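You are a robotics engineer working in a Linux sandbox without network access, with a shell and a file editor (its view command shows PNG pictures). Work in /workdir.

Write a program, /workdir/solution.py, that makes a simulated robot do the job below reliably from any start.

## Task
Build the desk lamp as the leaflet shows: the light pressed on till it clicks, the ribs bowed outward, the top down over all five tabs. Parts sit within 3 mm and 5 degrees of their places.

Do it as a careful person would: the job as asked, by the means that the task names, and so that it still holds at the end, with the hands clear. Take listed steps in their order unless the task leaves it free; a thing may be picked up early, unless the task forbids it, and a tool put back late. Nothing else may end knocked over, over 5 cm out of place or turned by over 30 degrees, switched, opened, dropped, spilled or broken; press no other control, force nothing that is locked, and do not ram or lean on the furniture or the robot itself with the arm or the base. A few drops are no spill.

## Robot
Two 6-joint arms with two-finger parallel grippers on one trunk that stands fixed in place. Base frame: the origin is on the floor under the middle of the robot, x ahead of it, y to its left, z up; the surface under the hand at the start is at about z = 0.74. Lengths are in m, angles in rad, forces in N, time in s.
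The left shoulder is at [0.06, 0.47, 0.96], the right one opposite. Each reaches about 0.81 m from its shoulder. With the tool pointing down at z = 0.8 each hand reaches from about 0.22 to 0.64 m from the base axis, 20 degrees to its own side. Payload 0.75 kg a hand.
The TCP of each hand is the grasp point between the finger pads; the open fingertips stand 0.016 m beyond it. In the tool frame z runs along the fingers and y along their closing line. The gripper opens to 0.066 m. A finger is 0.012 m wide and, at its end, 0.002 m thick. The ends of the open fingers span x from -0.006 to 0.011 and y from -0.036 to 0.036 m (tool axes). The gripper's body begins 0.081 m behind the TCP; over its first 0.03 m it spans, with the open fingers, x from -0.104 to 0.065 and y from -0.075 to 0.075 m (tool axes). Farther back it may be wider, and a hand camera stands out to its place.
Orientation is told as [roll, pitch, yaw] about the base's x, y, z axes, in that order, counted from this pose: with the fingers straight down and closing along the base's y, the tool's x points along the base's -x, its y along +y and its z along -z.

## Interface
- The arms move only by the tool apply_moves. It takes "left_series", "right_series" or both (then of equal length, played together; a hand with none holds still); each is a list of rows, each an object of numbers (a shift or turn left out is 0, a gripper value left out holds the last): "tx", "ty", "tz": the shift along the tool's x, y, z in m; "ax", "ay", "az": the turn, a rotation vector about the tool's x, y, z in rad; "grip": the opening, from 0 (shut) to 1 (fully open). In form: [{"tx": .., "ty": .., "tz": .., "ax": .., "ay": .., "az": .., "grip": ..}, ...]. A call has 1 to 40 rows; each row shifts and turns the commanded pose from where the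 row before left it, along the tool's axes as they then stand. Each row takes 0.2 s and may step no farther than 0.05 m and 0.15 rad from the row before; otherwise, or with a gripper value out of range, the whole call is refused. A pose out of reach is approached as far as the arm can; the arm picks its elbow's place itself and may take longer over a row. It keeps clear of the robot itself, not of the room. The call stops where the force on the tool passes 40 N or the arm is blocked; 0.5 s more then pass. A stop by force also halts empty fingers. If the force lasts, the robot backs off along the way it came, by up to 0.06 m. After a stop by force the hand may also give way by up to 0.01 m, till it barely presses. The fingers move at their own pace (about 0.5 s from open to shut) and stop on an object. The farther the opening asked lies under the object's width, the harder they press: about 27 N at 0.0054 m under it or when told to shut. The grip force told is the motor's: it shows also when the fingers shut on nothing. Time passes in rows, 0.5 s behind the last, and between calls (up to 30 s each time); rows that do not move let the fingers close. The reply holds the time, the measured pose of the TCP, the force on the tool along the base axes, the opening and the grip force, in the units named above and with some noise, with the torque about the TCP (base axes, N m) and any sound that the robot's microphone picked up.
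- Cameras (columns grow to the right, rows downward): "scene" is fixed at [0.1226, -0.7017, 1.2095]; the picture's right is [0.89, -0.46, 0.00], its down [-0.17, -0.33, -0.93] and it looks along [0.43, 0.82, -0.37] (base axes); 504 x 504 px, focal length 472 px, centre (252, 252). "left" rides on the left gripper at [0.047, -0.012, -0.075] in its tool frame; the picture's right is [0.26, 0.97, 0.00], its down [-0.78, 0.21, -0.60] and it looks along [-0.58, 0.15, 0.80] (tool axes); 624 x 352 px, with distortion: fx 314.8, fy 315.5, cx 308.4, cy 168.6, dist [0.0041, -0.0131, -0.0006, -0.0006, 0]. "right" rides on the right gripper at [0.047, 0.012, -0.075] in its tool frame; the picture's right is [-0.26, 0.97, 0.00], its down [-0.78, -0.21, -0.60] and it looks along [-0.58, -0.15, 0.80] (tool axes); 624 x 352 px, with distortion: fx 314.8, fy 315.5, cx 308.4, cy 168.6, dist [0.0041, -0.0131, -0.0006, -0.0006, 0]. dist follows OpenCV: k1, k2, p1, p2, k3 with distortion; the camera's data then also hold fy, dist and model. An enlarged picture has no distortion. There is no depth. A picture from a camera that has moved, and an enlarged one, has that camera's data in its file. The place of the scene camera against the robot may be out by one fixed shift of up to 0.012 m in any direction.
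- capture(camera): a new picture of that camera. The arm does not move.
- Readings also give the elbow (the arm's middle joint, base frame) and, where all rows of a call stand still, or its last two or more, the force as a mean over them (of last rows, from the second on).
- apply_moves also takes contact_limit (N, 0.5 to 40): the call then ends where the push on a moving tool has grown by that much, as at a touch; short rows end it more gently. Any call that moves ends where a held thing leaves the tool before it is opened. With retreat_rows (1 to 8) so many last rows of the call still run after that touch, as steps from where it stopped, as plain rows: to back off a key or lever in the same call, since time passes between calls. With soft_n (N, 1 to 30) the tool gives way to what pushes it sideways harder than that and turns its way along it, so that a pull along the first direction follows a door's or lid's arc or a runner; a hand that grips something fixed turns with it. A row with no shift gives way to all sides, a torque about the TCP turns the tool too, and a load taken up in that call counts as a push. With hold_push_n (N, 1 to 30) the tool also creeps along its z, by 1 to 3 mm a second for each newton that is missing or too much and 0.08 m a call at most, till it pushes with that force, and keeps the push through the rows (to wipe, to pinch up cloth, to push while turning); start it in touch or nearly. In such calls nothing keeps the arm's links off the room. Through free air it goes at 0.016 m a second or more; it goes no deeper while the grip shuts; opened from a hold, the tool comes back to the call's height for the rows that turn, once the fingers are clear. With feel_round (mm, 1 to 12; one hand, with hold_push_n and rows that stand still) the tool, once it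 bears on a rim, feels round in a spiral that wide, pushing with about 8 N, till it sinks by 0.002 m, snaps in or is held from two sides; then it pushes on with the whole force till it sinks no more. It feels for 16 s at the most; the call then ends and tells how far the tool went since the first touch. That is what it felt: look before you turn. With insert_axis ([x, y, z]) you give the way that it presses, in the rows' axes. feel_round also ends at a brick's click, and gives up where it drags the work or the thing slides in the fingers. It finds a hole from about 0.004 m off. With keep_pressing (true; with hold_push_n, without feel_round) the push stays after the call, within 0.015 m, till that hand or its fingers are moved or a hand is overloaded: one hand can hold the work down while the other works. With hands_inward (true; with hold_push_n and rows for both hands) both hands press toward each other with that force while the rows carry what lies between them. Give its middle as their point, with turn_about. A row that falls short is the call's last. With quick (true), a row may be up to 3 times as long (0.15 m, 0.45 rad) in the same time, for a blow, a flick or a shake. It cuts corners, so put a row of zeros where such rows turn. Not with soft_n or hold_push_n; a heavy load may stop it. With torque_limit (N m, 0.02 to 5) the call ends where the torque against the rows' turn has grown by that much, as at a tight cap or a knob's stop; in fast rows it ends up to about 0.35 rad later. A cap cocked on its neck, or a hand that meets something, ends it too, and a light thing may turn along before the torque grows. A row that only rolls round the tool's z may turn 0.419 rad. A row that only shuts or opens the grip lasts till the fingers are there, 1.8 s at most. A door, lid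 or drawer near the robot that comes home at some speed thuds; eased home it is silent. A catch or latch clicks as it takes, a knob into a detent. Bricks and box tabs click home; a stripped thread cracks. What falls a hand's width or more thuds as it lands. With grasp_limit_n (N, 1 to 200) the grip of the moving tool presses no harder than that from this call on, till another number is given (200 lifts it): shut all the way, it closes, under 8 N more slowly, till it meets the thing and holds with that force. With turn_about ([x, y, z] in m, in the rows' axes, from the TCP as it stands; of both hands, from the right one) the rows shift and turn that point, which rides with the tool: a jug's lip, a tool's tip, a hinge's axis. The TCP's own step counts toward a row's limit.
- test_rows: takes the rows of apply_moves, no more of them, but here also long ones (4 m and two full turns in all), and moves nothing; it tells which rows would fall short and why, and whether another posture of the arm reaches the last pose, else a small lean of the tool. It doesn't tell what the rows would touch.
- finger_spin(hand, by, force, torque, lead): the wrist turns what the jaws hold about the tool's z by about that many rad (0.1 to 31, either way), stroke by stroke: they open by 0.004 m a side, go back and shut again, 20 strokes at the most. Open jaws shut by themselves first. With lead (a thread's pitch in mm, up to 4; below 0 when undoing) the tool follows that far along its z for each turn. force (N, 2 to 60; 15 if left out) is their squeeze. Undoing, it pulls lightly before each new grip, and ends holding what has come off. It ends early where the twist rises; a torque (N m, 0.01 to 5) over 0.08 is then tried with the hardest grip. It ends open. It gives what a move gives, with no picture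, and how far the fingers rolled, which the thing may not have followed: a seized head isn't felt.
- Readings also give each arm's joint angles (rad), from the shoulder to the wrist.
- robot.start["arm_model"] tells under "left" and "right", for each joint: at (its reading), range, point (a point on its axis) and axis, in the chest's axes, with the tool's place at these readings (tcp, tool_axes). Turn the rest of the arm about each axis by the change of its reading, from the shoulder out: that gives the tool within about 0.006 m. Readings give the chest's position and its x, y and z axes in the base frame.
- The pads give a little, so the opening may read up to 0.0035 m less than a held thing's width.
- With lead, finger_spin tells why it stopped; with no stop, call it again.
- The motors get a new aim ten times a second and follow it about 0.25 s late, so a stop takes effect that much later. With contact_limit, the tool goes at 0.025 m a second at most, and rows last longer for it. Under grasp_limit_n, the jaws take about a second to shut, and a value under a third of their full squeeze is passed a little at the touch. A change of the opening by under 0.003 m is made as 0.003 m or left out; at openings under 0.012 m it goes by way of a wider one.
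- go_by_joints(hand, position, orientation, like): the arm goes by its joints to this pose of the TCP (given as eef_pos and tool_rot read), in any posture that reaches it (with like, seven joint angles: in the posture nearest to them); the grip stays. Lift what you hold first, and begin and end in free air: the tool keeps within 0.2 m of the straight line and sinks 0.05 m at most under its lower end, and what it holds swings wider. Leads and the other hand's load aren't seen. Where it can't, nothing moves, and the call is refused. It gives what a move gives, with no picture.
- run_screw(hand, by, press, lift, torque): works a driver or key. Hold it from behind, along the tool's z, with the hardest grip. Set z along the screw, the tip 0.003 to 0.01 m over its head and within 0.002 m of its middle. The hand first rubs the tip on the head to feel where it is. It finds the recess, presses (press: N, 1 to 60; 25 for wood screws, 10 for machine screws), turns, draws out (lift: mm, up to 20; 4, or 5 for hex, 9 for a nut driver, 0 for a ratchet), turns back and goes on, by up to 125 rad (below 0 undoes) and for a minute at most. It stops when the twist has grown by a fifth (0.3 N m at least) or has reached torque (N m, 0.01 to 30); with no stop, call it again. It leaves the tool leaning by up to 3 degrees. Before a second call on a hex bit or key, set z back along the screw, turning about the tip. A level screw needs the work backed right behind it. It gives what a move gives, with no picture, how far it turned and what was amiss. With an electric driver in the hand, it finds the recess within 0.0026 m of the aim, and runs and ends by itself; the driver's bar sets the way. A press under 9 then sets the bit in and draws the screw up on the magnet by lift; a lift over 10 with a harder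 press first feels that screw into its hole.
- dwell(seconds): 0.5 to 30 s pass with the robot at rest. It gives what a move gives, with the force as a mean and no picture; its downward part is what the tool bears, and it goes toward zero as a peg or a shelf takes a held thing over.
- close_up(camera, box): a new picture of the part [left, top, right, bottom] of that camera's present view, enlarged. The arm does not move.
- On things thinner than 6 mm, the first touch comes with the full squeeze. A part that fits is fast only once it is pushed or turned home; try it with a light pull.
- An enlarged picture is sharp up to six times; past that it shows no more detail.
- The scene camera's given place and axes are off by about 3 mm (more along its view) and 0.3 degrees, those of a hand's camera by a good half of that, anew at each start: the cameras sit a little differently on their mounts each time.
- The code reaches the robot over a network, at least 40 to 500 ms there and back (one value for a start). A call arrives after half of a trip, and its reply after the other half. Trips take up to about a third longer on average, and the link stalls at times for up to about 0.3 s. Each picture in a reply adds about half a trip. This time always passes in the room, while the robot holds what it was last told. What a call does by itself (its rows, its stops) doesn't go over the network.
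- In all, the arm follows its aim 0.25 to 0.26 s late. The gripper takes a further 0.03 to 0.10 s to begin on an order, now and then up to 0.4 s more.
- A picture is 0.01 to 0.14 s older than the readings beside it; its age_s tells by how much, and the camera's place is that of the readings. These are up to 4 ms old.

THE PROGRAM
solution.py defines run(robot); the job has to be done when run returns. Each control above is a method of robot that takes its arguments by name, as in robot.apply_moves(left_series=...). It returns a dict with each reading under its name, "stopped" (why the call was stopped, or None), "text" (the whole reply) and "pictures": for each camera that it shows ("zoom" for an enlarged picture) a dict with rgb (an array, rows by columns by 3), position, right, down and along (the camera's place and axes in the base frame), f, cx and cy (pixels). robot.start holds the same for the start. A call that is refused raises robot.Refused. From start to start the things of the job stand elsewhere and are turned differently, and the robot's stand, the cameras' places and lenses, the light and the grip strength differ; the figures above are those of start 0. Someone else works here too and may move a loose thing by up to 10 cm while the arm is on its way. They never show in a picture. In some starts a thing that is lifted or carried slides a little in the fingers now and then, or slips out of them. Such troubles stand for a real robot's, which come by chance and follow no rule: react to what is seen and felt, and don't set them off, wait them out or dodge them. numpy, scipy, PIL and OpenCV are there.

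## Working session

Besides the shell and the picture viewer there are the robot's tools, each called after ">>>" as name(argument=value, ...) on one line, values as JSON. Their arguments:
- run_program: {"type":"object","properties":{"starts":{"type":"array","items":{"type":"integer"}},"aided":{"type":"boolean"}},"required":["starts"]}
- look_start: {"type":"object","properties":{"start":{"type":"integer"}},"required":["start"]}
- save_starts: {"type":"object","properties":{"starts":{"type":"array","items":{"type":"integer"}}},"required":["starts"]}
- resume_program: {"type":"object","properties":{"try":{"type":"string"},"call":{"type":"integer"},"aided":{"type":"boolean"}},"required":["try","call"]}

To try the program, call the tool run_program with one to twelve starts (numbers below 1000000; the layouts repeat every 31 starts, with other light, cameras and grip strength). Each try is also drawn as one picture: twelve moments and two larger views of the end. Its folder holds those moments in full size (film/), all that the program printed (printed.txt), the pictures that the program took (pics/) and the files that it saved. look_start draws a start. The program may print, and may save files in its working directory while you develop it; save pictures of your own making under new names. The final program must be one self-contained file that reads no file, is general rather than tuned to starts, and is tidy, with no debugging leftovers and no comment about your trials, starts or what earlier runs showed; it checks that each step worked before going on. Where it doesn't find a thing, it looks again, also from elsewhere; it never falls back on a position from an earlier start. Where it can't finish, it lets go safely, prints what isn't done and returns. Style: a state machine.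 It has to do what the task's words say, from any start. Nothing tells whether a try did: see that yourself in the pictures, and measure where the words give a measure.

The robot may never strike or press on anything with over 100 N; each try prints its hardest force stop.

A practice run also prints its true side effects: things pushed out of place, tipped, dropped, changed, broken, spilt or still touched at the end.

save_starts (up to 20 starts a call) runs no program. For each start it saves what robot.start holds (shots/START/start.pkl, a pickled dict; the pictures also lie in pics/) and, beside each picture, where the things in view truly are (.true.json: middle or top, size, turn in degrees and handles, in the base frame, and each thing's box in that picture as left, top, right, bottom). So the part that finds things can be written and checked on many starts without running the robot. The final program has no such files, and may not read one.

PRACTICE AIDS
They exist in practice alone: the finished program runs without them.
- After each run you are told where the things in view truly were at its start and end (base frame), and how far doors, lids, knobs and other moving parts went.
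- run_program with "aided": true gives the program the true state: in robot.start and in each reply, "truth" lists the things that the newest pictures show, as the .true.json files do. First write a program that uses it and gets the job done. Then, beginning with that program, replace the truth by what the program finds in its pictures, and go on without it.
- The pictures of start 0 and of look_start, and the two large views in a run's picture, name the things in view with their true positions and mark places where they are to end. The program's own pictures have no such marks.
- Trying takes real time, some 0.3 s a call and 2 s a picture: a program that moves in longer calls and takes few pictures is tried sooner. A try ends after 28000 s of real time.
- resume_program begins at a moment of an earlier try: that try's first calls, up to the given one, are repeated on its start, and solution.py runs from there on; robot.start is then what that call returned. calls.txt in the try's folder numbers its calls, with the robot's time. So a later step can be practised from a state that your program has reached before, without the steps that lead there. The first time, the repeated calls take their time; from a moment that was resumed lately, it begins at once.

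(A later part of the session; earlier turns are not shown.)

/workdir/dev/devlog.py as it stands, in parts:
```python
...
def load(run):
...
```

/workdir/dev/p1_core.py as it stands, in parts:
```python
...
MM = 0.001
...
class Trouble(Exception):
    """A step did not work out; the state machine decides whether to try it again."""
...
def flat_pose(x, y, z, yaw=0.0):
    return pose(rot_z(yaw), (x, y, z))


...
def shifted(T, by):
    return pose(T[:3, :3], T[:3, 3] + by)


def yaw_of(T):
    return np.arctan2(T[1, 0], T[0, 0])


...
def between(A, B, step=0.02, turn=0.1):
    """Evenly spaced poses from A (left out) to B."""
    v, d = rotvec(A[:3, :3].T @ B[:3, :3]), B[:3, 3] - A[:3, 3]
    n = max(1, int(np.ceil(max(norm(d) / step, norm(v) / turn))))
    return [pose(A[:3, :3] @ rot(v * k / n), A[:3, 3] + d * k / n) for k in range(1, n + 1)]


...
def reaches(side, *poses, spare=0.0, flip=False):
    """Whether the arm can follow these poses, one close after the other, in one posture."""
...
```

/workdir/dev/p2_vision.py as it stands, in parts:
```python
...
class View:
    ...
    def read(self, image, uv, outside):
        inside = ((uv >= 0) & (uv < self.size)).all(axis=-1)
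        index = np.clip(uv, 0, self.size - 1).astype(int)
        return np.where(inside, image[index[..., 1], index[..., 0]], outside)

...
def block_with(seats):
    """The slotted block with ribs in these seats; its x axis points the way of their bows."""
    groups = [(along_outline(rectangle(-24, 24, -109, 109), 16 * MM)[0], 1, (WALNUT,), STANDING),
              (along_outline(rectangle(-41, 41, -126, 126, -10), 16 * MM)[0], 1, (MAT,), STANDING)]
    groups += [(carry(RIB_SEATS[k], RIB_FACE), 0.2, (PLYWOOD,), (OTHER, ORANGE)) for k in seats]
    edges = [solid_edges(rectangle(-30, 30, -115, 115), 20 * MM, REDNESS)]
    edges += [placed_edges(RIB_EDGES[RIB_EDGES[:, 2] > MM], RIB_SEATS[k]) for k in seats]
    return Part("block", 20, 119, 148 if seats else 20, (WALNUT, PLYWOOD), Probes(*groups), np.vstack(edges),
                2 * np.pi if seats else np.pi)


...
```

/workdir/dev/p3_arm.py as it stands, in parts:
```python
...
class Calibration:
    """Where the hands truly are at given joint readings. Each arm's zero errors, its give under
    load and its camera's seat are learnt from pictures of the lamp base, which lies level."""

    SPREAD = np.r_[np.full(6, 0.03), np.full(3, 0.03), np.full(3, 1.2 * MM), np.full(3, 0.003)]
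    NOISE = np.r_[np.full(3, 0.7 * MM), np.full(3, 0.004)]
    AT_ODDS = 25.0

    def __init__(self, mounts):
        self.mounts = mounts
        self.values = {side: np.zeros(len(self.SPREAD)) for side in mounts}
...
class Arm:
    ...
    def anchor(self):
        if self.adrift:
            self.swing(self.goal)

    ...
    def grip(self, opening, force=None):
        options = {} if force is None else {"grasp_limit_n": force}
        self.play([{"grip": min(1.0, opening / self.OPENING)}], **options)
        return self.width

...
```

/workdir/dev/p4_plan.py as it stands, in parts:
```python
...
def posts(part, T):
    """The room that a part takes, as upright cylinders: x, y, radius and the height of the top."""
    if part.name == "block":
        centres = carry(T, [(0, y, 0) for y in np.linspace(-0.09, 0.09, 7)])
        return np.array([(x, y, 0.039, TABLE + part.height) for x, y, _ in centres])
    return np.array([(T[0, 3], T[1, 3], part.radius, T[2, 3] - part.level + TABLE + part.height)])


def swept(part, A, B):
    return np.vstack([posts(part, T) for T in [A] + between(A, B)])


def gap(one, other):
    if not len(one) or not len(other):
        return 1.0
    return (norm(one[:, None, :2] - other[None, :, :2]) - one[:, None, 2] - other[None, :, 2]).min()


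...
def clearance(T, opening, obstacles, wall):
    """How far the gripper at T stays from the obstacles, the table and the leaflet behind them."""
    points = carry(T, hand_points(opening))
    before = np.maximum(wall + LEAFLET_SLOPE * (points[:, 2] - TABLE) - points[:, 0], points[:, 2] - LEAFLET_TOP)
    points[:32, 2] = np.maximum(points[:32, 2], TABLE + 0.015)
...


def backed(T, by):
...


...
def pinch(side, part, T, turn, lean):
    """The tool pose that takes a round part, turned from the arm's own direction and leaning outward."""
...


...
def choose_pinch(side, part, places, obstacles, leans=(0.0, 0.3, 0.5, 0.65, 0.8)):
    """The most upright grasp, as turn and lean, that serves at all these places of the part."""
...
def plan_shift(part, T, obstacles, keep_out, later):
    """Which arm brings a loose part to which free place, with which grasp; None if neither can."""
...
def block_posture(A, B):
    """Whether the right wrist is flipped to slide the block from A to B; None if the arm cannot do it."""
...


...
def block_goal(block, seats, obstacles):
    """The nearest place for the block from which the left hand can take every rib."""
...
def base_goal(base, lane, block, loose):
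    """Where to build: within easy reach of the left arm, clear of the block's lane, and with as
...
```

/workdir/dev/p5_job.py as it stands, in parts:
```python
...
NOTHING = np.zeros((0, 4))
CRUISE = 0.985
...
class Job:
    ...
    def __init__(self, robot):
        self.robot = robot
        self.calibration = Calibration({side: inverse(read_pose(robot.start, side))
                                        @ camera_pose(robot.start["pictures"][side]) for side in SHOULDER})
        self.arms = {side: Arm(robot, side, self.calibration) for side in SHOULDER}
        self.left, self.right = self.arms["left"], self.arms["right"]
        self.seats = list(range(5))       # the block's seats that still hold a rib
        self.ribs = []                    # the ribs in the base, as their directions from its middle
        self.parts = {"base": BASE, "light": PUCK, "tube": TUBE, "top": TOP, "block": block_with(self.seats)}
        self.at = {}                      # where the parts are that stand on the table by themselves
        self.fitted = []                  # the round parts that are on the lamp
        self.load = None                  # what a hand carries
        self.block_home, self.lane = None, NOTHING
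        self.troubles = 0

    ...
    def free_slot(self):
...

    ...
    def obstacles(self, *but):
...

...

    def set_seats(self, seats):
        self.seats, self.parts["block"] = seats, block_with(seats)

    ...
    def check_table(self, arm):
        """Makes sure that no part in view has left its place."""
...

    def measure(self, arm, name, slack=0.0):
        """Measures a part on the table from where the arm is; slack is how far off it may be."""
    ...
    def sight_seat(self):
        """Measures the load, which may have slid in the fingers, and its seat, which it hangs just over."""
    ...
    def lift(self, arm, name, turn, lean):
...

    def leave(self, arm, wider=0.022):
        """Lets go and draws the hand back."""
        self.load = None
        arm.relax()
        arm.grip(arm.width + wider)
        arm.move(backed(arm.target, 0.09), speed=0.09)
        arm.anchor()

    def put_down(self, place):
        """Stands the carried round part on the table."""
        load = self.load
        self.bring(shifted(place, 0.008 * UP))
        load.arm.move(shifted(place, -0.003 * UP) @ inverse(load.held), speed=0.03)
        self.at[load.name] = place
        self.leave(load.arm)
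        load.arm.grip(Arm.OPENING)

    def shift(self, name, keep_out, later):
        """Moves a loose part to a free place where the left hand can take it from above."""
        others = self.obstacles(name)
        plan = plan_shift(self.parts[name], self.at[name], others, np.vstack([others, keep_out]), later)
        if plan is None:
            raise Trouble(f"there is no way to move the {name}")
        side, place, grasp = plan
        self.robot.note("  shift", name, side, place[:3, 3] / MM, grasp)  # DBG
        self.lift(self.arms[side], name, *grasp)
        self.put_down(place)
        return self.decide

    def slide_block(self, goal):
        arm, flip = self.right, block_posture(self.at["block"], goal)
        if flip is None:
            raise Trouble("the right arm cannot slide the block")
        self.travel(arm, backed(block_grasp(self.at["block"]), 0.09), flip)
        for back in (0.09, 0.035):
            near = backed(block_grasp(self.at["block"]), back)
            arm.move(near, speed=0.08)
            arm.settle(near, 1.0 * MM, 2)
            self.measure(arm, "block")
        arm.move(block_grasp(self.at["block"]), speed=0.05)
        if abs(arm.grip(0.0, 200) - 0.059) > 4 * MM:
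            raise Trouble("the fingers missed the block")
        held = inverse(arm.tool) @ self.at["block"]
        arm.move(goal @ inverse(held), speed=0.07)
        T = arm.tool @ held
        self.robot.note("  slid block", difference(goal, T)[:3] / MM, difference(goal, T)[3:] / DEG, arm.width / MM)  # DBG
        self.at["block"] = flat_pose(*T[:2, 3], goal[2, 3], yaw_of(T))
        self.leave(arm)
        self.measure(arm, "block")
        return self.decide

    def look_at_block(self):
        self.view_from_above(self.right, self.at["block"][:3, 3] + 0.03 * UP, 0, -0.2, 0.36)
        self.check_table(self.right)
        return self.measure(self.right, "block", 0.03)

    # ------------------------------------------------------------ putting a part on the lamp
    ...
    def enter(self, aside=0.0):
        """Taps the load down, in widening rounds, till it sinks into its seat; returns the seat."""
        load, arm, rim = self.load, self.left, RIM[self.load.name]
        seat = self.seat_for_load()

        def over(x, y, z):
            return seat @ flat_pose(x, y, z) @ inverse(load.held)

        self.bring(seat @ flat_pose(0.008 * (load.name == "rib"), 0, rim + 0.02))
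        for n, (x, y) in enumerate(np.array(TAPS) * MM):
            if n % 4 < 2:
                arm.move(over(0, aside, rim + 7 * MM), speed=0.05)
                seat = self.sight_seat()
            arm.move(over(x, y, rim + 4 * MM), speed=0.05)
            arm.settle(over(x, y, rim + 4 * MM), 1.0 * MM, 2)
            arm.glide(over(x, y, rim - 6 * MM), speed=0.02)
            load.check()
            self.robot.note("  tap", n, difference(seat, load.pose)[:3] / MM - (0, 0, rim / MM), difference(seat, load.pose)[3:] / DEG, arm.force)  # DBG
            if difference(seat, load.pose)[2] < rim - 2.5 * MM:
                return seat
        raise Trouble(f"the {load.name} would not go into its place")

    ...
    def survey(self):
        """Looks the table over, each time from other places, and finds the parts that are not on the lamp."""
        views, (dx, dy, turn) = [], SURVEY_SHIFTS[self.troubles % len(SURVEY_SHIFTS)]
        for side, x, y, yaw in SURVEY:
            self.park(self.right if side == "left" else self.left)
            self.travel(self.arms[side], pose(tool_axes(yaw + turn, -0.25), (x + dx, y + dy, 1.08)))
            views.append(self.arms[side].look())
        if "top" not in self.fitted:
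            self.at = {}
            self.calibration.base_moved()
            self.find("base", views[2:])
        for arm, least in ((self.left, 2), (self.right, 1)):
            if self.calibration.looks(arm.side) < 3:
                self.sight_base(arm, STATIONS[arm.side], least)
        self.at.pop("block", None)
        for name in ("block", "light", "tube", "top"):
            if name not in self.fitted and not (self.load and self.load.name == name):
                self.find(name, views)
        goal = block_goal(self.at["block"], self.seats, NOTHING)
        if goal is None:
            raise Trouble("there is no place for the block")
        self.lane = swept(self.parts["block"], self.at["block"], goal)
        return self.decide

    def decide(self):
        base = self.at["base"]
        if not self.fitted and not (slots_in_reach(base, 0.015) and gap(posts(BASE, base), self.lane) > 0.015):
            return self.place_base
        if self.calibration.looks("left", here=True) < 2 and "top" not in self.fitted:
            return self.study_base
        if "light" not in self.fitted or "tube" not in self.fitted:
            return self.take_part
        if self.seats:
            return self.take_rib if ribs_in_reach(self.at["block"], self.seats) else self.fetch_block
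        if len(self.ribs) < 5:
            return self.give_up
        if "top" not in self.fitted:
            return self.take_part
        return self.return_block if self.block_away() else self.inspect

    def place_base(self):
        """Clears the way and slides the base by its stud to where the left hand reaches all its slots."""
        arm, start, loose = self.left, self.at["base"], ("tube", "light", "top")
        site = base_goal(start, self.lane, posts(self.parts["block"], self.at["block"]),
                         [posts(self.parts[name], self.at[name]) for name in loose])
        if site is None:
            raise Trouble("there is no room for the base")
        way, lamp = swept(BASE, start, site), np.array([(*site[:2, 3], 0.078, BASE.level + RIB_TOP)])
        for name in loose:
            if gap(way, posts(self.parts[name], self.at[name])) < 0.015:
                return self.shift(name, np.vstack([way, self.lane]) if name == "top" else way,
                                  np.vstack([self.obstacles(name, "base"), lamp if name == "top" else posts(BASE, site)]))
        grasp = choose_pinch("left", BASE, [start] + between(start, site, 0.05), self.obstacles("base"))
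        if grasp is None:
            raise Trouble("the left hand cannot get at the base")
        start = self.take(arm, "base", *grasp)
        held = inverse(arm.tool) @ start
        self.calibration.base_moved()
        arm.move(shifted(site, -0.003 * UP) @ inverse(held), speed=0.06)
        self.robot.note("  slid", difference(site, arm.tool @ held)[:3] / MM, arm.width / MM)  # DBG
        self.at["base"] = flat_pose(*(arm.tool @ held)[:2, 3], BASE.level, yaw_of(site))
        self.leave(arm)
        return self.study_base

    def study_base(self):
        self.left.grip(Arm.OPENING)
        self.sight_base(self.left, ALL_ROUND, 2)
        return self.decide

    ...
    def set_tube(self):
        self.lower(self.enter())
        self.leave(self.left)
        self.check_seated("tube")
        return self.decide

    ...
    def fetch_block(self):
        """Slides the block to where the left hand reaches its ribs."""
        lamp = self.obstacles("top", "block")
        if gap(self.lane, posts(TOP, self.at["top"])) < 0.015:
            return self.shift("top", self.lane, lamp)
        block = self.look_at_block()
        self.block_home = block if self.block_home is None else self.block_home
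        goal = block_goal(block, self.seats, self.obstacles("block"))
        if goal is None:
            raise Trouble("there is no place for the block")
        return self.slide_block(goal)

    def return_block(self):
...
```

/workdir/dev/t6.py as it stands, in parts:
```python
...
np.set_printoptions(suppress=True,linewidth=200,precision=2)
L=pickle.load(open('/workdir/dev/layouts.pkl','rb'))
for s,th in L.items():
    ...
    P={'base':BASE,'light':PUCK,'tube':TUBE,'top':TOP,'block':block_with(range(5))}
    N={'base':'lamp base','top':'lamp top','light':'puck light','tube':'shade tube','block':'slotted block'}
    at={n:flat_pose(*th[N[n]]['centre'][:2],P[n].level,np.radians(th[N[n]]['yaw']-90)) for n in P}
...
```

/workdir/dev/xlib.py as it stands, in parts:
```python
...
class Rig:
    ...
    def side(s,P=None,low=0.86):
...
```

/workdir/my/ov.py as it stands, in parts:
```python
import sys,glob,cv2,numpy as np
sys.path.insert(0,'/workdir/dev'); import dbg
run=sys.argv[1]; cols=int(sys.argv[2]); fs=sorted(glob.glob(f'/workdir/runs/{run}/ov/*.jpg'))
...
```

```bash
cd /workdir/dev; python3 - <<'E'
s=open('p5_job.py').read()
s=s.replace('''        arm.move(backed(arm.target, 0.09), speed=0.09)
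        arm.anchor()
''','''        arm.move(backed(arm.target, 0.09), speed=0.09)
        arm.anchor()
        arm.grip(Arm.OPENING)
''')
s=s.replace('''        self.leave(load.arm)
        load.arm.grip(Arm.OPENING)
''','''        self.leave(load.arm)
''')
s=s.replace('''        self.left.grip(Arm.OPENING)
        self.sight_base''','''        self.sight_base''')
s=s.replace('''                self.leave(arm)
                arm.grip(Arm.OPENING)
''','''                self.leave(arm)
''')
s=s.replace('''        self.leave(self.left)
        self.left.grip(Arm.OPENING)
''','''        self.leave(self.left)
''')
s=s.replace('''  # DBG
        arm.grip(Arm.OPENING)
        return self.decide''','''  # DBG
        return self.decide''')
s=s.replace('''            if n % 4 < 2:
                arm.move(over(0, aside, rim + 7 * MM), speed=0.05)
                seat = self.sight_seat()
''','''            arm.move(over(0, aside, rim + 7 * MM), speed=0.05)
            seat = self.sight_seat()
''')
s=s.replace('''        goal = block_goal(self.at["block"], self.seats, NOTHING)
        if goal is None:
            raise Trouble("there is no place for the block")
        self.lane = swept(self.parts["block"], self.at["block"], goal)
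''','''        if self.block_home is None:
            self.lane = swept(self.parts["block"], self.at["block"], self.place_for_block(NOTHING))
''')
s=s.replace('''        goal = block_goal(block, self.seats, self.obstacles("block"))
        if goal is None:
            raise Trouble("there is no place for the block")
        return self.slide_block(goal)
''','''        return self.slide_block(self.place_for_block(self.obstacles("block")))
''')
s=s.replace('''    def set_seats(self''','''    def place_for_block(self, obstacles):
        goal = block_goal(self.at["block"], self.seats, obstacles)
        if goal is None:
            raise Trouble("there is no place for the block within the left hand's reach")
        return goal

    def set_seats(self''')
open('p5_job.py','w').write(s)
E
cat > t9.py <<'E'
"""dry run of the planning on all layouts, with noise"""
import sys; sys.path.insert(0,'/workdir/dev')
from p5_job import *
import pickle,time
np.set_printoptions(suppress=True,linewidth=200,precision=2)
L=pickle.load(open('/workdir/dev/layouts.pkl','rb'))
N={'base':'lamp base','top':'lamp top','light':'puck light','tube':'shade tube','block':'slotted block'}
class R:
    cfg={}; Refused=KeyError
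    def note(s,*a): pass
    def checkpoint(s,*a): pass
class A:
    def __init__(s,side): s.side=side; s.tool=np.eye(4); s.width=0
    def move(s,T,**k): s.tool=T
class C:
    def looks(s,*a,**k): return 5
    def base_moved(s): pass
class Dry(Job):
    def __init__(s,th,rng,noise,moved=None):
        s.robot=R(); s.arms={k:A(k) for k in SHOULDER}; s.left,s.right=s.arms.values(); s.calibration=C()
        s.seats=list(range(5)); s.ribs=[]; s.parts={"base": BASE, "light": PUCK, "tube": TUBE, "top": TOP, "block": block_with(s.seats)}
        s.fitted=[]; s.load=None; s.block_home=None; s.troubles=0; s.out=[]; s.rng=rng; s.noise=noise
        s.at={n:flat_pose(*(th[N[n]]['centre'][:2]+rng.normal(0,noise,2)),p.level,np.radians(th[N[n]]['yaw']-90)) for n,p in s.parts.items()}
        if moved:
            for _ in range(100):
                a=rng.uniform(0,7); T=shifted(s.at[moved],rng.uniform(0.05,0.1)*np.array([np.cos(a),np.sin(a),0]))
                if gap(posts(s.parts[moved],T),s.obstacles(moved))>0.01 and 0.25<T[0,3]-s.parts[moved].radius and T[0,3]+s.parts[moved].radius<0.70: s.at[moved]=T; break
            s.out.append(f'{moved}@{s.at[moved][:2,3]}')
        s.lane=swept(s.parts['block'],s.at['block'],s.place_for_block(NOTHING))
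    def jig(s,T): return T@flat_pose(*s.rng.normal(0,s.noise,2),0,s.rng.normal(0,s.noise*8))
    def take(s,arm,name,turn,lean): s.out.append(f'{name}:{arm.side[0]}({turn},{lean})'); arm.tool=s.at[name]; return s.at[name]
    def leave(s,*a): s.load=None
    def put_down(s,place): s.at[s.load.name]=s.jig(place); s.out[-1]+='>'; s.load=None
    def study_base(s): s.at['base']=s.jig(s.at['base']); return s.decide
    def press_light(s): s.fitted.append(s.load.name); s.out.pop(); return s.decide
    set_tube=set_top=press_light
    def look_at_block(s): return s.at['block']
    def slide_block(s,goal):
        if block_posture(s.at['block'],goal) is None: raise Trouble('posture')
        s.at['block']=s.jig(goal); s.out.append('K'); return s.decide
    def take_rib(s): s.set_seats(s.seats[:-1]); s.ribs.append(yaw_of(s.free_slot())); return s.decide
    def inspect(s): return None
if __name__=='__main__':
    noise=float(sys.argv[1]); moved=sys.argv[2] if len(sys.argv)>2 and sys.argv[2]!='-' else None; seed=int(sys.argv[3]) if len(sys.argv)>3 else 0
    for k,th in L.items():
        if 'slotted block' not in th: continue
        t0=time.time(); j=None
        try:
            j=Dry(th,np.random.default_rng(k+100*seed),noise,moved); st=j.decide; n=0
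            while st is not None and n<60: st=st(); n+=1
            if n>=60: j.out=j.out[:8]+['LOOP']
        except Trouble as e:
            if j is None: print(k,'FAIL',e); continue
            j.out.append(f'FAIL {e}')
        print(k,*j.out,'%.1f'%(time.time()-t0))
E
python3 t9.py 0
```

```text
0 base:l(0,0.0) light:l(0,0.3)> tube:l(0,0.5)> K top:l(-0.6,0.3)> K 0.5
1 top:l(0,0.0)> base:l(0,0.3) FAIL there is no way to move the light 0.6
2 base:l(0,0.0) tube:l(0,0.3)> K K 0.4
3 light:l(-0.45,0.0)> base:l(0,0.0) tube:l(0,0.5)> K top:l(-0.45,0.3)> K 0.8
4 light:l(-0.3,0.3)> base:l(0.3,0.3) K K 2.2
5 base:l(0,0.3) K K 0.4
6 base:l(-0.45,0.5) K K 0.6
7 top:l(-0.6,0.0)> base:l(0,0.3) light:l(0,0.3)> K K 0.7
8 tube:l(0,0.0)> light:l(0.45,0.3)> base:l(0,0.3) K K 0.9
9 tube:l(0,0.0)> base:l(-0.45,0.65) K K 0.6
10 top:l(0,0.0)> base:l(-0.3,0.5) tube:l(0,0.3)> K K 0.5
11 base:l(-0.3,0.0) K K 0.3
12 light:l(1.7,0.0)> base:l(0,0.0) tube:l(0,0.3)> K top:l(-0.45,0.3)> K 0.6
13 light:l(0,0.3)> base:l(0,0.0) tube:l(0,0.3)> K K 0.7
14 top:l(0,0.0)> base:l(0,0.0) light:l(0.9,0.5)> K K 0.7
15 tube:l(0,0.0)> base:l(0,0.0) light:l(0,0.5)> K K 0.5
16 base:l(0,0.0) light:l(-0.6,0.65)> K K 0.7
19 base:l(0,0.3) light:l(0.45,0.5)> tube:l(0,0.3)> K K 0.6
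20 top:l(0,0.0)> base:l(-0.3,0.5) K K 0.5
21 top:l(-0.3,0.0)> base:l(0,0.3) K K 0.4
22 light:l(-0.6,0.0)> base:l(0,0.0) tube:l(0,0.5)> K K 0.5
23 light:l(0,0.0)> base:l(0,0.3) K K 0.4
24 top:l(0,0.0)> base:l(0,0.0) light:l(0,0.3)> tube:l(0.3,0.8)> K K 0.6
25 base:l(0,0.0) light:l(-0.3,0.65)> K K 0.4
26 base:l(0,0.3) light:l(0,0.5)> tube:l(0,0.65)> K K 0.6
27 base:l(0,0.0) light:l(-0.3,0.3)> tube:l(0,0.3)> K K 0.4
29 base:l(0,0.0) light:l(0.3,0.5)> K K 0.6
30 base:l(0,0.0) K K 0.3
```

```bash
cd /workdir/dev; cat > t10.py <<'E'
from t9 import *
for k,th in L.items():
    print(k,' '.join(f"{n}{np.round(np.array(th[v]['centre'][:2])*1000).astype(int)}" for n,v in N.items() if v in th), th.get('slotted block',{}).get('yaw'))
E
python3 t10.py; ls ../shots/1/pics
```

```text
0 base[426  95] top[641 318] light[574 173] tube[576  69] block[ 491 -181] -109.0
1 base[530  79] top[456 291] light[587 -49] tube[359 116] block[ 453 -251] -102.0
2 base[503 165] top[416 473] light[355  92] tube[634 378] block[ 535 -153] -84.0
3 base[416  34] top[674 299] light[487 238] tube[576  37] block[ 422 -212] -79.0
4 base[586 119] top[589 347] light[448 148] tube[339 233] block[389 -33] -103.0
5 base[579 130] top[457 501] light[328 219] tube[413  49] block[ 357 -126] -56.0
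6 base[619  98] top[591 643] light[271 311] tube[385 279] block[378  18] -122.0
7 base[483  12] top[405 184] light[557 141] tube[329  25] block[ 540 -206] -77.0
8 base[407 -32] top[509 365] light[464 155] tube[353 183] block[ 559 -273] -95.0
9 base[594  43] top[504 479] light[377  31] tube[472 280] block[ 557 -187] -93.0
10 base[620  93] top[422 364] light[357 179] tube[449  12] block[ 462 -181] -125.0
11 base[561 227] top[617 521] light[338 185] tube[522 382] block[ 438 -106] -94.0
12 base[325 133] top[673 460] light[398 263] tube[561 191] block[482 -55] -106.0
13 base[486  75] top[462 426] light[495 265] tube[639 291] block[ 455 -166] -92.0
14 base[354 109] top[489 396] light[566 125] tube[545 229] block[ 518 -162] -67.0
15 base[415 138] top[545 400] light[594  76] tube[419 304] block[448 -95] -85.0
16 base[500 259] top[390 558] light[579 116] tube[345 314] block[429   5] -117.0
17 base[421 152] top[571 415] light[593  84] tube[396   9] None
18 base[537  -7] top[571 318] light[424 157] tube[344 260] None
19 base[564 117] top[447 367] light[594 311] tube[383 -35] block[ 375 -194] -126.0
20 base[625 103] top[384 337] light[394 224] tube[530 429] block[420  -2] -87.0
21 base[485  -8] top[510 173] light[349 329] tube[241  79] block[ 570 -240] -122.0
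22 base[417  65] top[353 364] light[491 194] tube[607  67] block[ 427 -181] -112.0
23 base[602 190] top[574 455] light[429 320] tube[437 103] block[372 -97] -96.0
24 base[371  72] top[364 283] light[336 -97] tube[ 519 -102] block[ 435 -284] -54.0
25 base[342  73] top[542 451] light[550  -9] tube[551 265] block[ 425 -163] -114.0
26 base[439  13] top[582 348] light[629 212] tube[632  48] block[ 406 -233] -63.0
27 base[397  13] top[581 353] light[574 146] tube[537  57] block[ 491 -261] -120.0
28 base[536 160] top[541 484] light[313 176] tube[562 328] None
29 base[526 155] top[471 370] light[351  79] tube[286 254] block[392 -96] -88.0
30 base[409 266] top[547 502] light[365  58] tube[549 186] block[ 452 -111] -110.0
000_left.json
000_left.png
000_left.true.json
000_right.json
000_right.png
000_right.true.json
000_scene.json
000_scene.png
000_scene.true.json
```

View /workdir/shots/1/pics/000_scene.png

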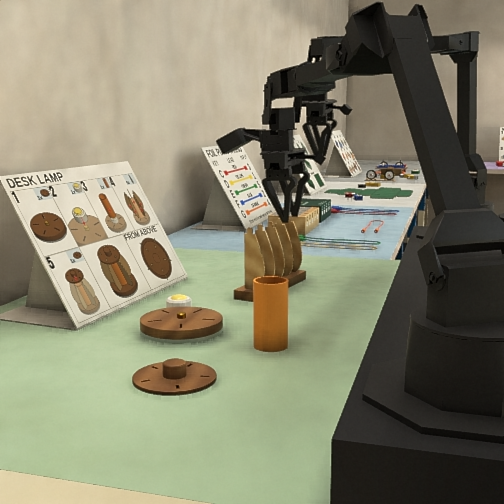

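```bash
cd /workdir/dev; cat > t10.py <<'E'
from t9 import *
j=Dry(L[1],np.random.default_rng(0),0); st=j.decide
try:
    while st: st=st()
except Trouble as e: print(e)
T=j.at['light']; ob=j.obstacles('light'); print({k:v[:2,3] for k,v in j.at.items()})
for side in SHOULDER:
  print(side,choose_pinch(side,PUCK,[T],ob))
  for lean in (0.3,0.5,0.65,0.8,0.9,1.0):
    o=[]
    for turn in (0,0.3,-0.3,0.6,-0.6,0.9,-0.9):
        g=pinch(side,PUCK,T,turn,lean)
        o.append('%d%d%d %5.0f'%(reaches(side,g),reaches(side,backed(g,0.08)),reaches(side,shifted(g,0.05*UP)),1000*min(clearance(backed(g,b),0.066,ob,max(0.61,T[0,3]+0.0245)) for b in (0,0.04,0.08))))
    print(lean,o)
E
python3 t10.py
```

```text
there is no way to move the light
{'base': array([0.44, 0.28]), 'light': array([ 0.59, -0.05]), 'tube': array([0.36, 0.12]), 'block': array([ 0.45, -0.25]), 'top': array([0.51, 0.43])}
left None
0.3 ['000     9', '000     8', '000     2', '000     7', '000    -8', '000     8', '000   -19']
0.5 ['000    10', '000    15', '000     5', '000    15', '000    -6', '000     1', '000   -24']
0.65 ['010    11', '010    15', '010     5', '000    15', '000    -6', '000   -14', '000   -28']
0.8 ['011    11', '010    15', '010     6', '010    15', '010    -7', '000   -16', '000   -32']
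0.9 ['001    12', '011    15', '011     6', '010    15', '010    -9', '000   -15', '000   -35']
1.0 ['000    10', '011    10', '011     7', '010    10', '010   -10', '000   -15', '000   -38']
right None
0.3 ['010    11', '000     4', '000     7', '000    -6', '000     8', '000   -15', '000     7']
0.5 ['111   -13', '111   -15', '111    -4', '011    -1', '011     1', '000   -18', '000    15']
0.65 ['111   -25', '111   -36', '111    -6', '111   -14', '111    -9', '010   -21', '010    15']
0.8 ['001   -24', '111   -30', '111   -25', '111   -32', '111   -10', '011   -24', '011    15']
0.9 ['000   -34', '111   -38', '111   -27', '111   -36', '111   -10', '011   -26', '011    15']
1.0 ['000   -33', '111   -35', '111   -26', '111   -38', '111   -10', '011   -29', '011    10']
```

```bash
cd /workdir/dev; for m in light tube top base; do (for s in 0 1 2; do python3 t9.py 0.003 $m $s; done | grep -E "FAIL|LOOP" > /tmp/o_$m.txt) & if [ $m = tube ]; then wait; fi; done; wait; cat /tmp/o_*.txt; python3 t9.py 0.004 - 1 | grep -E "FAIL|LOOP"
```

```text
1 base@[0.47 0.15] tube:l(0,0.0)> top:l(-0.9,0.0)> base:l(0,0.0) FAIL there is no way to move the light 0.8
6 base@[0.6  0.05] FAIL the left hand cannot get at the base 0.8
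1 base@[0.48 0.06] top:l(0.9,0.0)> base:l(0,0.0) FAIL there is no way to move the light 0.7
1 base@[0.46 0.05] tube:l(0,0.0)> top:l(-0.9,0.0)> base:l(1.3,0.0) FAIL there is no way to move the light 0.8
1 light@[ 0.63 -0.12] top:l(0,0.0)> base:l(0,0.3) FAIL there is no way to move the light 0.7
1 light@[ 0.66 -0.1 ] top:l(0,0.0)> base:l(0,0.3) FAIL there is no way to move the light 0.7
14 light@[0.59 0.17] top:l(0,0.0)> base:l(0,0.0) FAIL there is no way to move the light 0.8
16 light@[0.58 0.04] base:l(0,0.0) FAIL there is no way to move the light 0.3
1 top@[0.5  0.23] top:l(-0.9,0.0)> base:l(0,0.3) FAIL there is no way to move the light 0.9
1 top@[0.53 0.24] top:l(-0.9,0.0)> base:l(0,0.3) FAIL there is no way to move the light 0.7
1 top@[0.38 0.26] top:l(0,0.0)> base:l(0,0.3) FAIL there is no way to move the light 0.7
1 tube@[0.4  0.05] top:l(0,0.0)> base:l(0,0.3) FAIL there is no way to move the light 0.8
4 tube@[0.41 0.24] top:l(-0.6,0.0)> base:l(-0.3,0.3) FAIL there is no way to move the light 1.0
1 tube@[0.31 0.11] top:l(0,0.0)> base:l(0,0.3) FAIL there is no way to move the light 0.7
1 tube@[0.29 0.09] top:l(0,0.0)> base:l(0,0.3) FAIL there is no way to move the light 0.7
1 top:l(0,0.0)> base:l(0,0.3) FAIL there is no way to move the light 0.7
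```

```bash
cd /workdir/dev; python3 - <<'E'
s=open('p5_job.py').read()
a=s.index("    def shift(self"); b=s.index("    def slide_block(")
s=s[:a]+'''    def shift(self, name, keep_out, later, insist=True):
        """Moves a loose part to a free place where the left hand can take it from above."""
        def plan(obstacles):
            return plan_shift(self.parts[name], self.at[name], obstacles, np.vstack([obstacles, keep_out]), later)

        chosen = plan(self.obstacles(name))
        if chosen is None:
            return self.make_way(name, plan) if insist else None
        side, place, grasp = chosen
        self.robot.note("  shift", name, side, place[:3, 3] / MM, grasp)  # DBG
        self.lift(self.arms[side], name, *grasp)
        self.put_down(place)
        return self.decide

    def make_way(self, name, plan):
        """Moves the thing that keeps the hands from a part; plan tells what can be done among given obstacles."""
        around = np.array([(*self.at[name][:2, 3], self.parts[name].radius + 0.13, CRUISE)])
        for other in ("tube", "top", "light"):
            if other != name and other in self.at and plan(self.obstacles(name, other)):
                if self.shift(other, around, self.obstacles(other), insist=False):
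                    return self.decide
        block = self.at["block"]
        for back in (0.05, 0.1, 0.15):
            goal = shifted(block, -back * block[:3, 1] * np.sign(block[1, 1]))
            if block_posture(block, goal) is not None and \\
                    plan(np.vstack([self.obstacles(name, "block"), posts(self.parts["block"], goal)])):
                self.look_at_block()
                return self.slide_block(goal)
        raise Trouble(f"the hands cannot get at the {name}")

'''+s[b:]
s=s.replace('''        self.check_table(self.right)
        return self.measure(self.right, "block", 0.03)
''','''        self.check_table(self.right)
        self.measure(self.right, "block", 0.03)
''')
s=s.replace('''            raise Trouble("the right arm cannot slide the block")
''','''            raise Trouble("the right arm cannot slide the block")
        if self.block_home is None:
            self.block_home = self.at["block"]
''')
s=s.replace('''        block = self.look_at_block()
        self.block_home = block if self.block_home is None else self.block_home
''','''        self.look_at_block()
''')
s=s.replace('''        block = self.look_at_block()
        turns = round((yaw_of(block) - yaw_of(self.block_home)) / np.pi)
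''','''        self.look_at_block()
        turns = round((yaw_of(self.at["block"]) - yaw_of(self.block_home)) / np.pi)
''')
s=s.replace('''        grasp = choose_pinch("left", BASE, [start] + between(start, site, 0.05), self.obstacles("base"))
        if grasp is None:
            raise Trouble("the left hand cannot get at the base")
''','''        plan = partial(choose_pinch, "left", BASE, [start] + between(start, site, 0.05))
        grasp = plan(self.obstacles("base"))
        if grasp is None:
            return self.make_way("base", plan)
''')
s=s.replace('''        if self.block_home is None:
            self.lane = swept(self.parts["block"], self.at["block"], self.place_for_block(NOTHING))
''','')
s=s.replace('''    def set_seats(self''','''    def lane(self):
        """The room that the block needs on its way to the left hand."""
        return swept(self.parts["block"], self.at["block"], self.place_for_block(NOTHING))

    def set_seats(self''')
s=s.replace("self.block_home, self.lane = None, NOTHING","self.block_home = None")
s=s.replace("gap(posts(BASE, base), self.lane)","gap(posts(BASE, base), self.lane())")
s=s.replace('''arm, start, loose = self.left, self.at["base"], ("tube", "light", "top")''','''arm, start, lane, loose = self.left, self.at["base"], self.lane(), ("tube", "light", "top")''')
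s=s.replace("base_goal(start, self.lane,","base_goal(start, lane,").replace("np.vstack([way, self.lane])","np.vstack([way, lane])")
s=s.replace('''        lamp = self.obstacles("top", "block")
        if gap(self.lane, posts(TOP, self.at["top"])) < 0.015:
            return self.shift("top", self.lane, lamp)
''','''        lane = self.lane()
        if gap(lane, posts(TOP, self.at["top"])) < 0.015:
            return self.shift("top", lane, self.obstacles("top", "block"))
''')
open('p5_job.py','w').write(s)
s=open('p1_core.py').read()
if 'partial' not in s: s="from functools import partial\n\n"+s
open('p1_core.py','w').write(s)
s=open('t9.py').read()
s=s.replace("        s.lane=swept(s.parts['block'],s.at['block'],s.place_for_block(NOTHING))\n","")
s=s.replace("        s.at['block']=s.jig(goal);","        s.block_home=s.at['block'] if s.block_home is None else s.block_home\n        s.at['block']=s.jig(goal);")
open('t9.py','w').write(s)
E
python3 t9.py 0 | head -3; for m in light tube top base; do (for s in 0 1 2 3; do python3 t9.py 0.003 $m $s; done | grep -E "FAIL|LOOP|K.*K.*K" > /tmp/o_$m.txt) & if [ $m = tube ]; then wait; fi; done; wait; cat /tmp/o_*.txt
```

```text
0 base:l(0,0.0) light:l(0,0.3)> tube:l(0,0.5)> K top:l(-0.6,0.3)> K 0.7
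1 top:l(0,0.0)> base:l(0,0.3) K light:r(0.3,0.65)> K K 2.3
2 base:l(0,0.0) tube:l(0,0.3)> K K 0.5
1 base@[0.47 0.15] tube:l(0,0.0)> top:l(-0.9,0.0)> base:l(0,0.0) K light:r(0,0.5)> K K 3.7
1 base@[0.48 0.06] top:l(0.9,0.0)> base:l(0,0.0) K light:r(0.3,0.65)> K K 2.6
1 base@[0.46 0.05] tube:l(0,0.0)> top:l(-0.9,0.0)> base:l(1.3,0.0) K light:r(0.3,0.5)> K K 2.8
1 base@[0.49 0.14] top:l(0,0.0)> base:l(0,0.0) K light:r(0.45,0.65)> K K 2.7
1 light@[ 0.63 -0.12] top:l(0,0.0)> base:l(0,0.3) K light:r(-0.45,0.5)> K K 5.7
1 light@[ 0.66 -0.1 ] top:l(0,0.0)> base:l(0,0.3) K light:r(0.3,0.65)> K K 2.6
16 light@[0.58 0.04] base:l(0,0.0) K light:l(-0.45,0.5)> K K 2.1
1 light@[ 0.65 -0.  ] top:l(0,0.0)> base:l(0,0.3) FAIL the hands cannot get at the light 1.8
25 light@[ 0.58 -0.05] base:l(0,0.0) K light:r(0,0.5)> K K 1.8
1 top@[0.5  0.23] top:l(-0.9,0.0)> base:l(0,0.3) K light:r(0,0.5)> K K 3.5
1 top@[0.53 0.24] top:l(-0.9,0.0)> base:l(0,0.3) K light:r(0.45,0.65)> K K 2.6
1 top@[0.38 0.26] top:l(0,0.0)> base:l(0,0.3) K light:r(0,0.5)> K K 5.8
1 top@[0.42 0.36] top:l(0,0.0)> base:l(0,0.3) K light:r(0.45,0.65)> K K 2.9
1 tube@[0.4  0.05] top:l(0,0.0)> base:l(0,0.3) K light:r(0,0.5)> K K 7.1
1 tube@[0.31 0.11] top:l(0,0.0)> base:l(0,0.3) K light:r(0,0.65)> K K 2.3
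1 tube@[0.29 0.09] top:l(0,0.0)> base:l(0,0.3) K light:r(0,0.5)> K K 2.0
1 tube@[0.32 0.18] top:l(0,0.0)> base:l(0,0.3) K light:r(0,0.5)> K K 2.2
```

>>> run_program(starts=[1,2,3,4], aided=true)

```text
start 1: the program ran to its end; ended at 988 s after 559 calls; force stops 0; side effects: none; picture: runs/038_start1/film.png
truly, at the start (base frame, m): lamp base middle [0.53, 0.079, 0.756], turned -87.0 degrees; shade tube middle [0.359, 0.116, 0.795], turned -89.0 degrees; plywood rib middle [0.466, -0.159, 0.816], turned 168.0 degrees; plywood rib middle [0.456, -0.204, 0.816], turned 168.0 degrees; plywood rib middle [0.447, -0.249, 0.816], turned 168.0 degrees; plywood rib middle [0.437, -0.294, 0.816], turned 168.0 degrees; plywood rib middle [0.428, -0.339, 0.816], turned 168.0 degrees; lamp top middle [0.456, 0.291, 0.753], turned -80.0 degrees; puck light middle [0.587, -0.049, 0.753], turned -113.0 degrees; slotted block middle [0.453, -0.251, 0.75], turned -102.0 degrees
truly, at the end (base frame, m): lamp base middle [0.438, 0.268, 0.756], turned -104.0 degrees; shade tube middle [0.439, 0.269, 0.82], turned -67.0 degrees; plywood rib middle [0.474, 0.226, 0.82], turned -50.0 degrees; plywood rib middle [0.41, 0.222, 0.82], turned -122.0 degrees; plywood rib middle [0.385, 0.281, 0.82], turned 166.0 degrees; plywood rib middle [0.434, 0.323, 0.82], turned 94.0 degrees; plywood rib middle [0.58, 0.323, 0.761], turned -159.0 degrees; lamp top middle [0.438, 0.268, 0.892], turned -104.0 degrees; slotted block middle [0.455, -0.249, 0.75], turned -101.0 degrees
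fetch_block: the block is not where it was
return_block: the fingers missed the block
return_block: the fingers missed the block
return_block: the fingers missed the block
CRASH TypeError("can't multiply sequence by non-int of type 'numpy.bool'")

start 2: the program ran to its end; ended at 757 s after 441 calls; force stops 0; side effects: none; picture: runs/038_start2/film.png
truly, at the start (base frame, m): lamp base middle [0.503, 0.165, 0.756], turned 63.0 degrees; shade tube middle [0.634, 0.378, 0.795], turned -87.0 degrees; plywood rib middle [0.519, -0.062, 0.816], turned -174.0 degrees; plywood rib middle [0.524, -0.107, 0.816], turned -174.0 degrees; plywood rib middle [0.528, -0.153, 0.816], turned -174.0 degrees; plywood rib middle [0.533, -0.199, 0.816], turned -174.0 degrees; plywood rib middle [0.537, -0.245, 0.816], turned -174.0 degrees; lamp top middle [0.416, 0.473, 0.753], turned -96.0 degrees; puck light middle [0.355, 0.092, 0.753], turned -85.0 degrees; slotted block middle [0.535, -0.153, 0.75], turned -84.0 degrees; leaflet middle [0.737, 0.045, 0.873], turned -97.0 degrees
truly, at the end (base frame, m): lamp base middle [0.462, 0.282, 0.756], turned 46.0 degrees; shade tube middle [0.461, 0.282, 0.82], turned -85.0 degrees; plywood rib middle [0.501, 0.244, 0.82], turned -44.0 degrees; plywood rib middle [0.438, 0.233, 0.82], turned -116.0 degrees; plywood rib middle [0.408, 0.289, 0.82], turned 172.0 degrees; plywood rib middle [0.452, 0.336, 0.82], turned 100.0 degrees; plywood rib middle [0.577, 0.343, 0.761], turned -153.0 degrees; lamp top middle [0.462, 0.282, 0.892], turned -98.0 degrees
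set_rib: the rib sticks on its way down
return_block: the fingers missed the block
return_block: the fingers missed the block
CRASH TypeError("can't multiply sequence by non-int of type 'numpy.bool'")

start 3: the program ran to its end; ended at 999 s after 553 calls; force stops 0; side effects: none; picture: runs/038_start3/film.png
truly, at the start (base frame, m): lamp base middle [0.416, 0.034, 0.756], turned 138.0 degrees; shade tube middle [0.576, 0.037, 0.795], turned -25.0 degrees; plywood rib middle [0.398, -0.123, 0.816], turned -169.0 degrees; plywood rib middle [0.407, -0.168, 0.816], turned -169.0 degrees; plywood rib middle [0.416, -0.213, 0.816], turned -169.0 degrees; plywood rib middle [0.425, -0.258, 0.816], turned -169.0 degrees; plywood rib middle [0.434, -0.303, 0.816], turned -169.0 degrees; lamp top middle [0.674, 0.299, 0.753], turned 114.0 degrees; puck light middle [0.487, 0.238, 0.753], turned 58.0 degrees; slotted block middle [0.422, -0.212, 0.75], turned -79.0 degrees
truly, at the end (base frame, m): lamp base middle [0.421, 0.238, 0.756], turned 153.0 degrees; shade tube middle [0.42, 0.238, 0.82], turned -19.0 degrees; plywood rib middle [0.429, 0.184, 0.82], turned -81.0 degrees; plywood rib middle [0.372, 0.213, 0.82], turned -153.0 degrees; plywood rib middle [0.382, 0.277, 0.82], turned 135.0 degrees; plywood rib middle [0.446, 0.287, 0.82], turned 63.0 degrees; plywood rib middle [0.475, 0.229, 0.82], turned -9.0 degrees; lamp top middle [0.421, 0.238, 0.892], turned 153.0 degrees; slotted block middle [0.422, -0.207, 0.75], turned -78.0 degrees
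set_rib: the rib sticks on its way down
set_rib: the rib sticks on its way down
set_rib: the rib sticks on its way down
set_rib: the rib sticks on its way down
set_rib: the rib sticks on its way down
set_rib: the rib sticks on its way down
set_rib: the rib sticks on its way down
set_rib: the rib sticks on its way down
set_rib: the rib sticks on its way down
set_rib: the rib sticks on its way down
CRASH TypeError("can't multiply sequence by non-int of type 'numpy.bool'")

start 4: the program ran to its end; ended at 857 s after 519 calls; force stops 0; side effects: none; picture: runs/038_start4/film.png
truly, at the start (base frame, m): lamp base middle [0.586, 0.119, 0.756], turned -97.0 degrees; shade tube middle [0.339, 0.233, 0.795], turned 1.0 degrees; plywood rib middle [0.404, 0.058, 0.816], turned 167.0 degrees; plywood rib middle [0.393, 0.013, 0.816], turned 167.0 degrees; plywood rib middle [0.383, -0.032, 0.816], turned 167.0 degrees; plywood rib middle [0.372, -0.077, 0.816], turned 167.0 degrees; plywood rib middle [0.362, -0.121, 0.816], turned 167.0 degrees; lamp top middle [0.589, 0.347, 0.753], turned -100.0 degrees; puck light middle [0.448, 0.148, 0.753], turned -143.0 degrees; slotted block middle [0.389, -0.033, 0.75], turned -103.0 degrees
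truly, at the end (base frame, m): lamp base middle [0.443, 0.282, 0.756], turned -112.0 degrees; shade tube middle [0.442, 0.282, 0.82], turned 15.0 degrees; plywood rib middle [0.472, 0.236, 0.82], turned -58.0 degrees; plywood rib middle [0.408, 0.24, 0.82], turned -129.0 degrees; plywood rib middle [0.392, 0.302, 0.82], turned 158.0 degrees; plywood rib middle [0.446, 0.337, 0.82], turned 86.0 degrees; plywood rib middle [0.496, 0.295, 0.82], turned 14.0 degrees; lamp top middle [0.443, 0.282, 0.892], turned -40.0 degrees
take_part: the light is not where it was
take_part: the light is not where it was
take_part: the tube is not where it was
CRASH TypeError("can't multiply sequence by non-int of type 'numpy.bool'")
```

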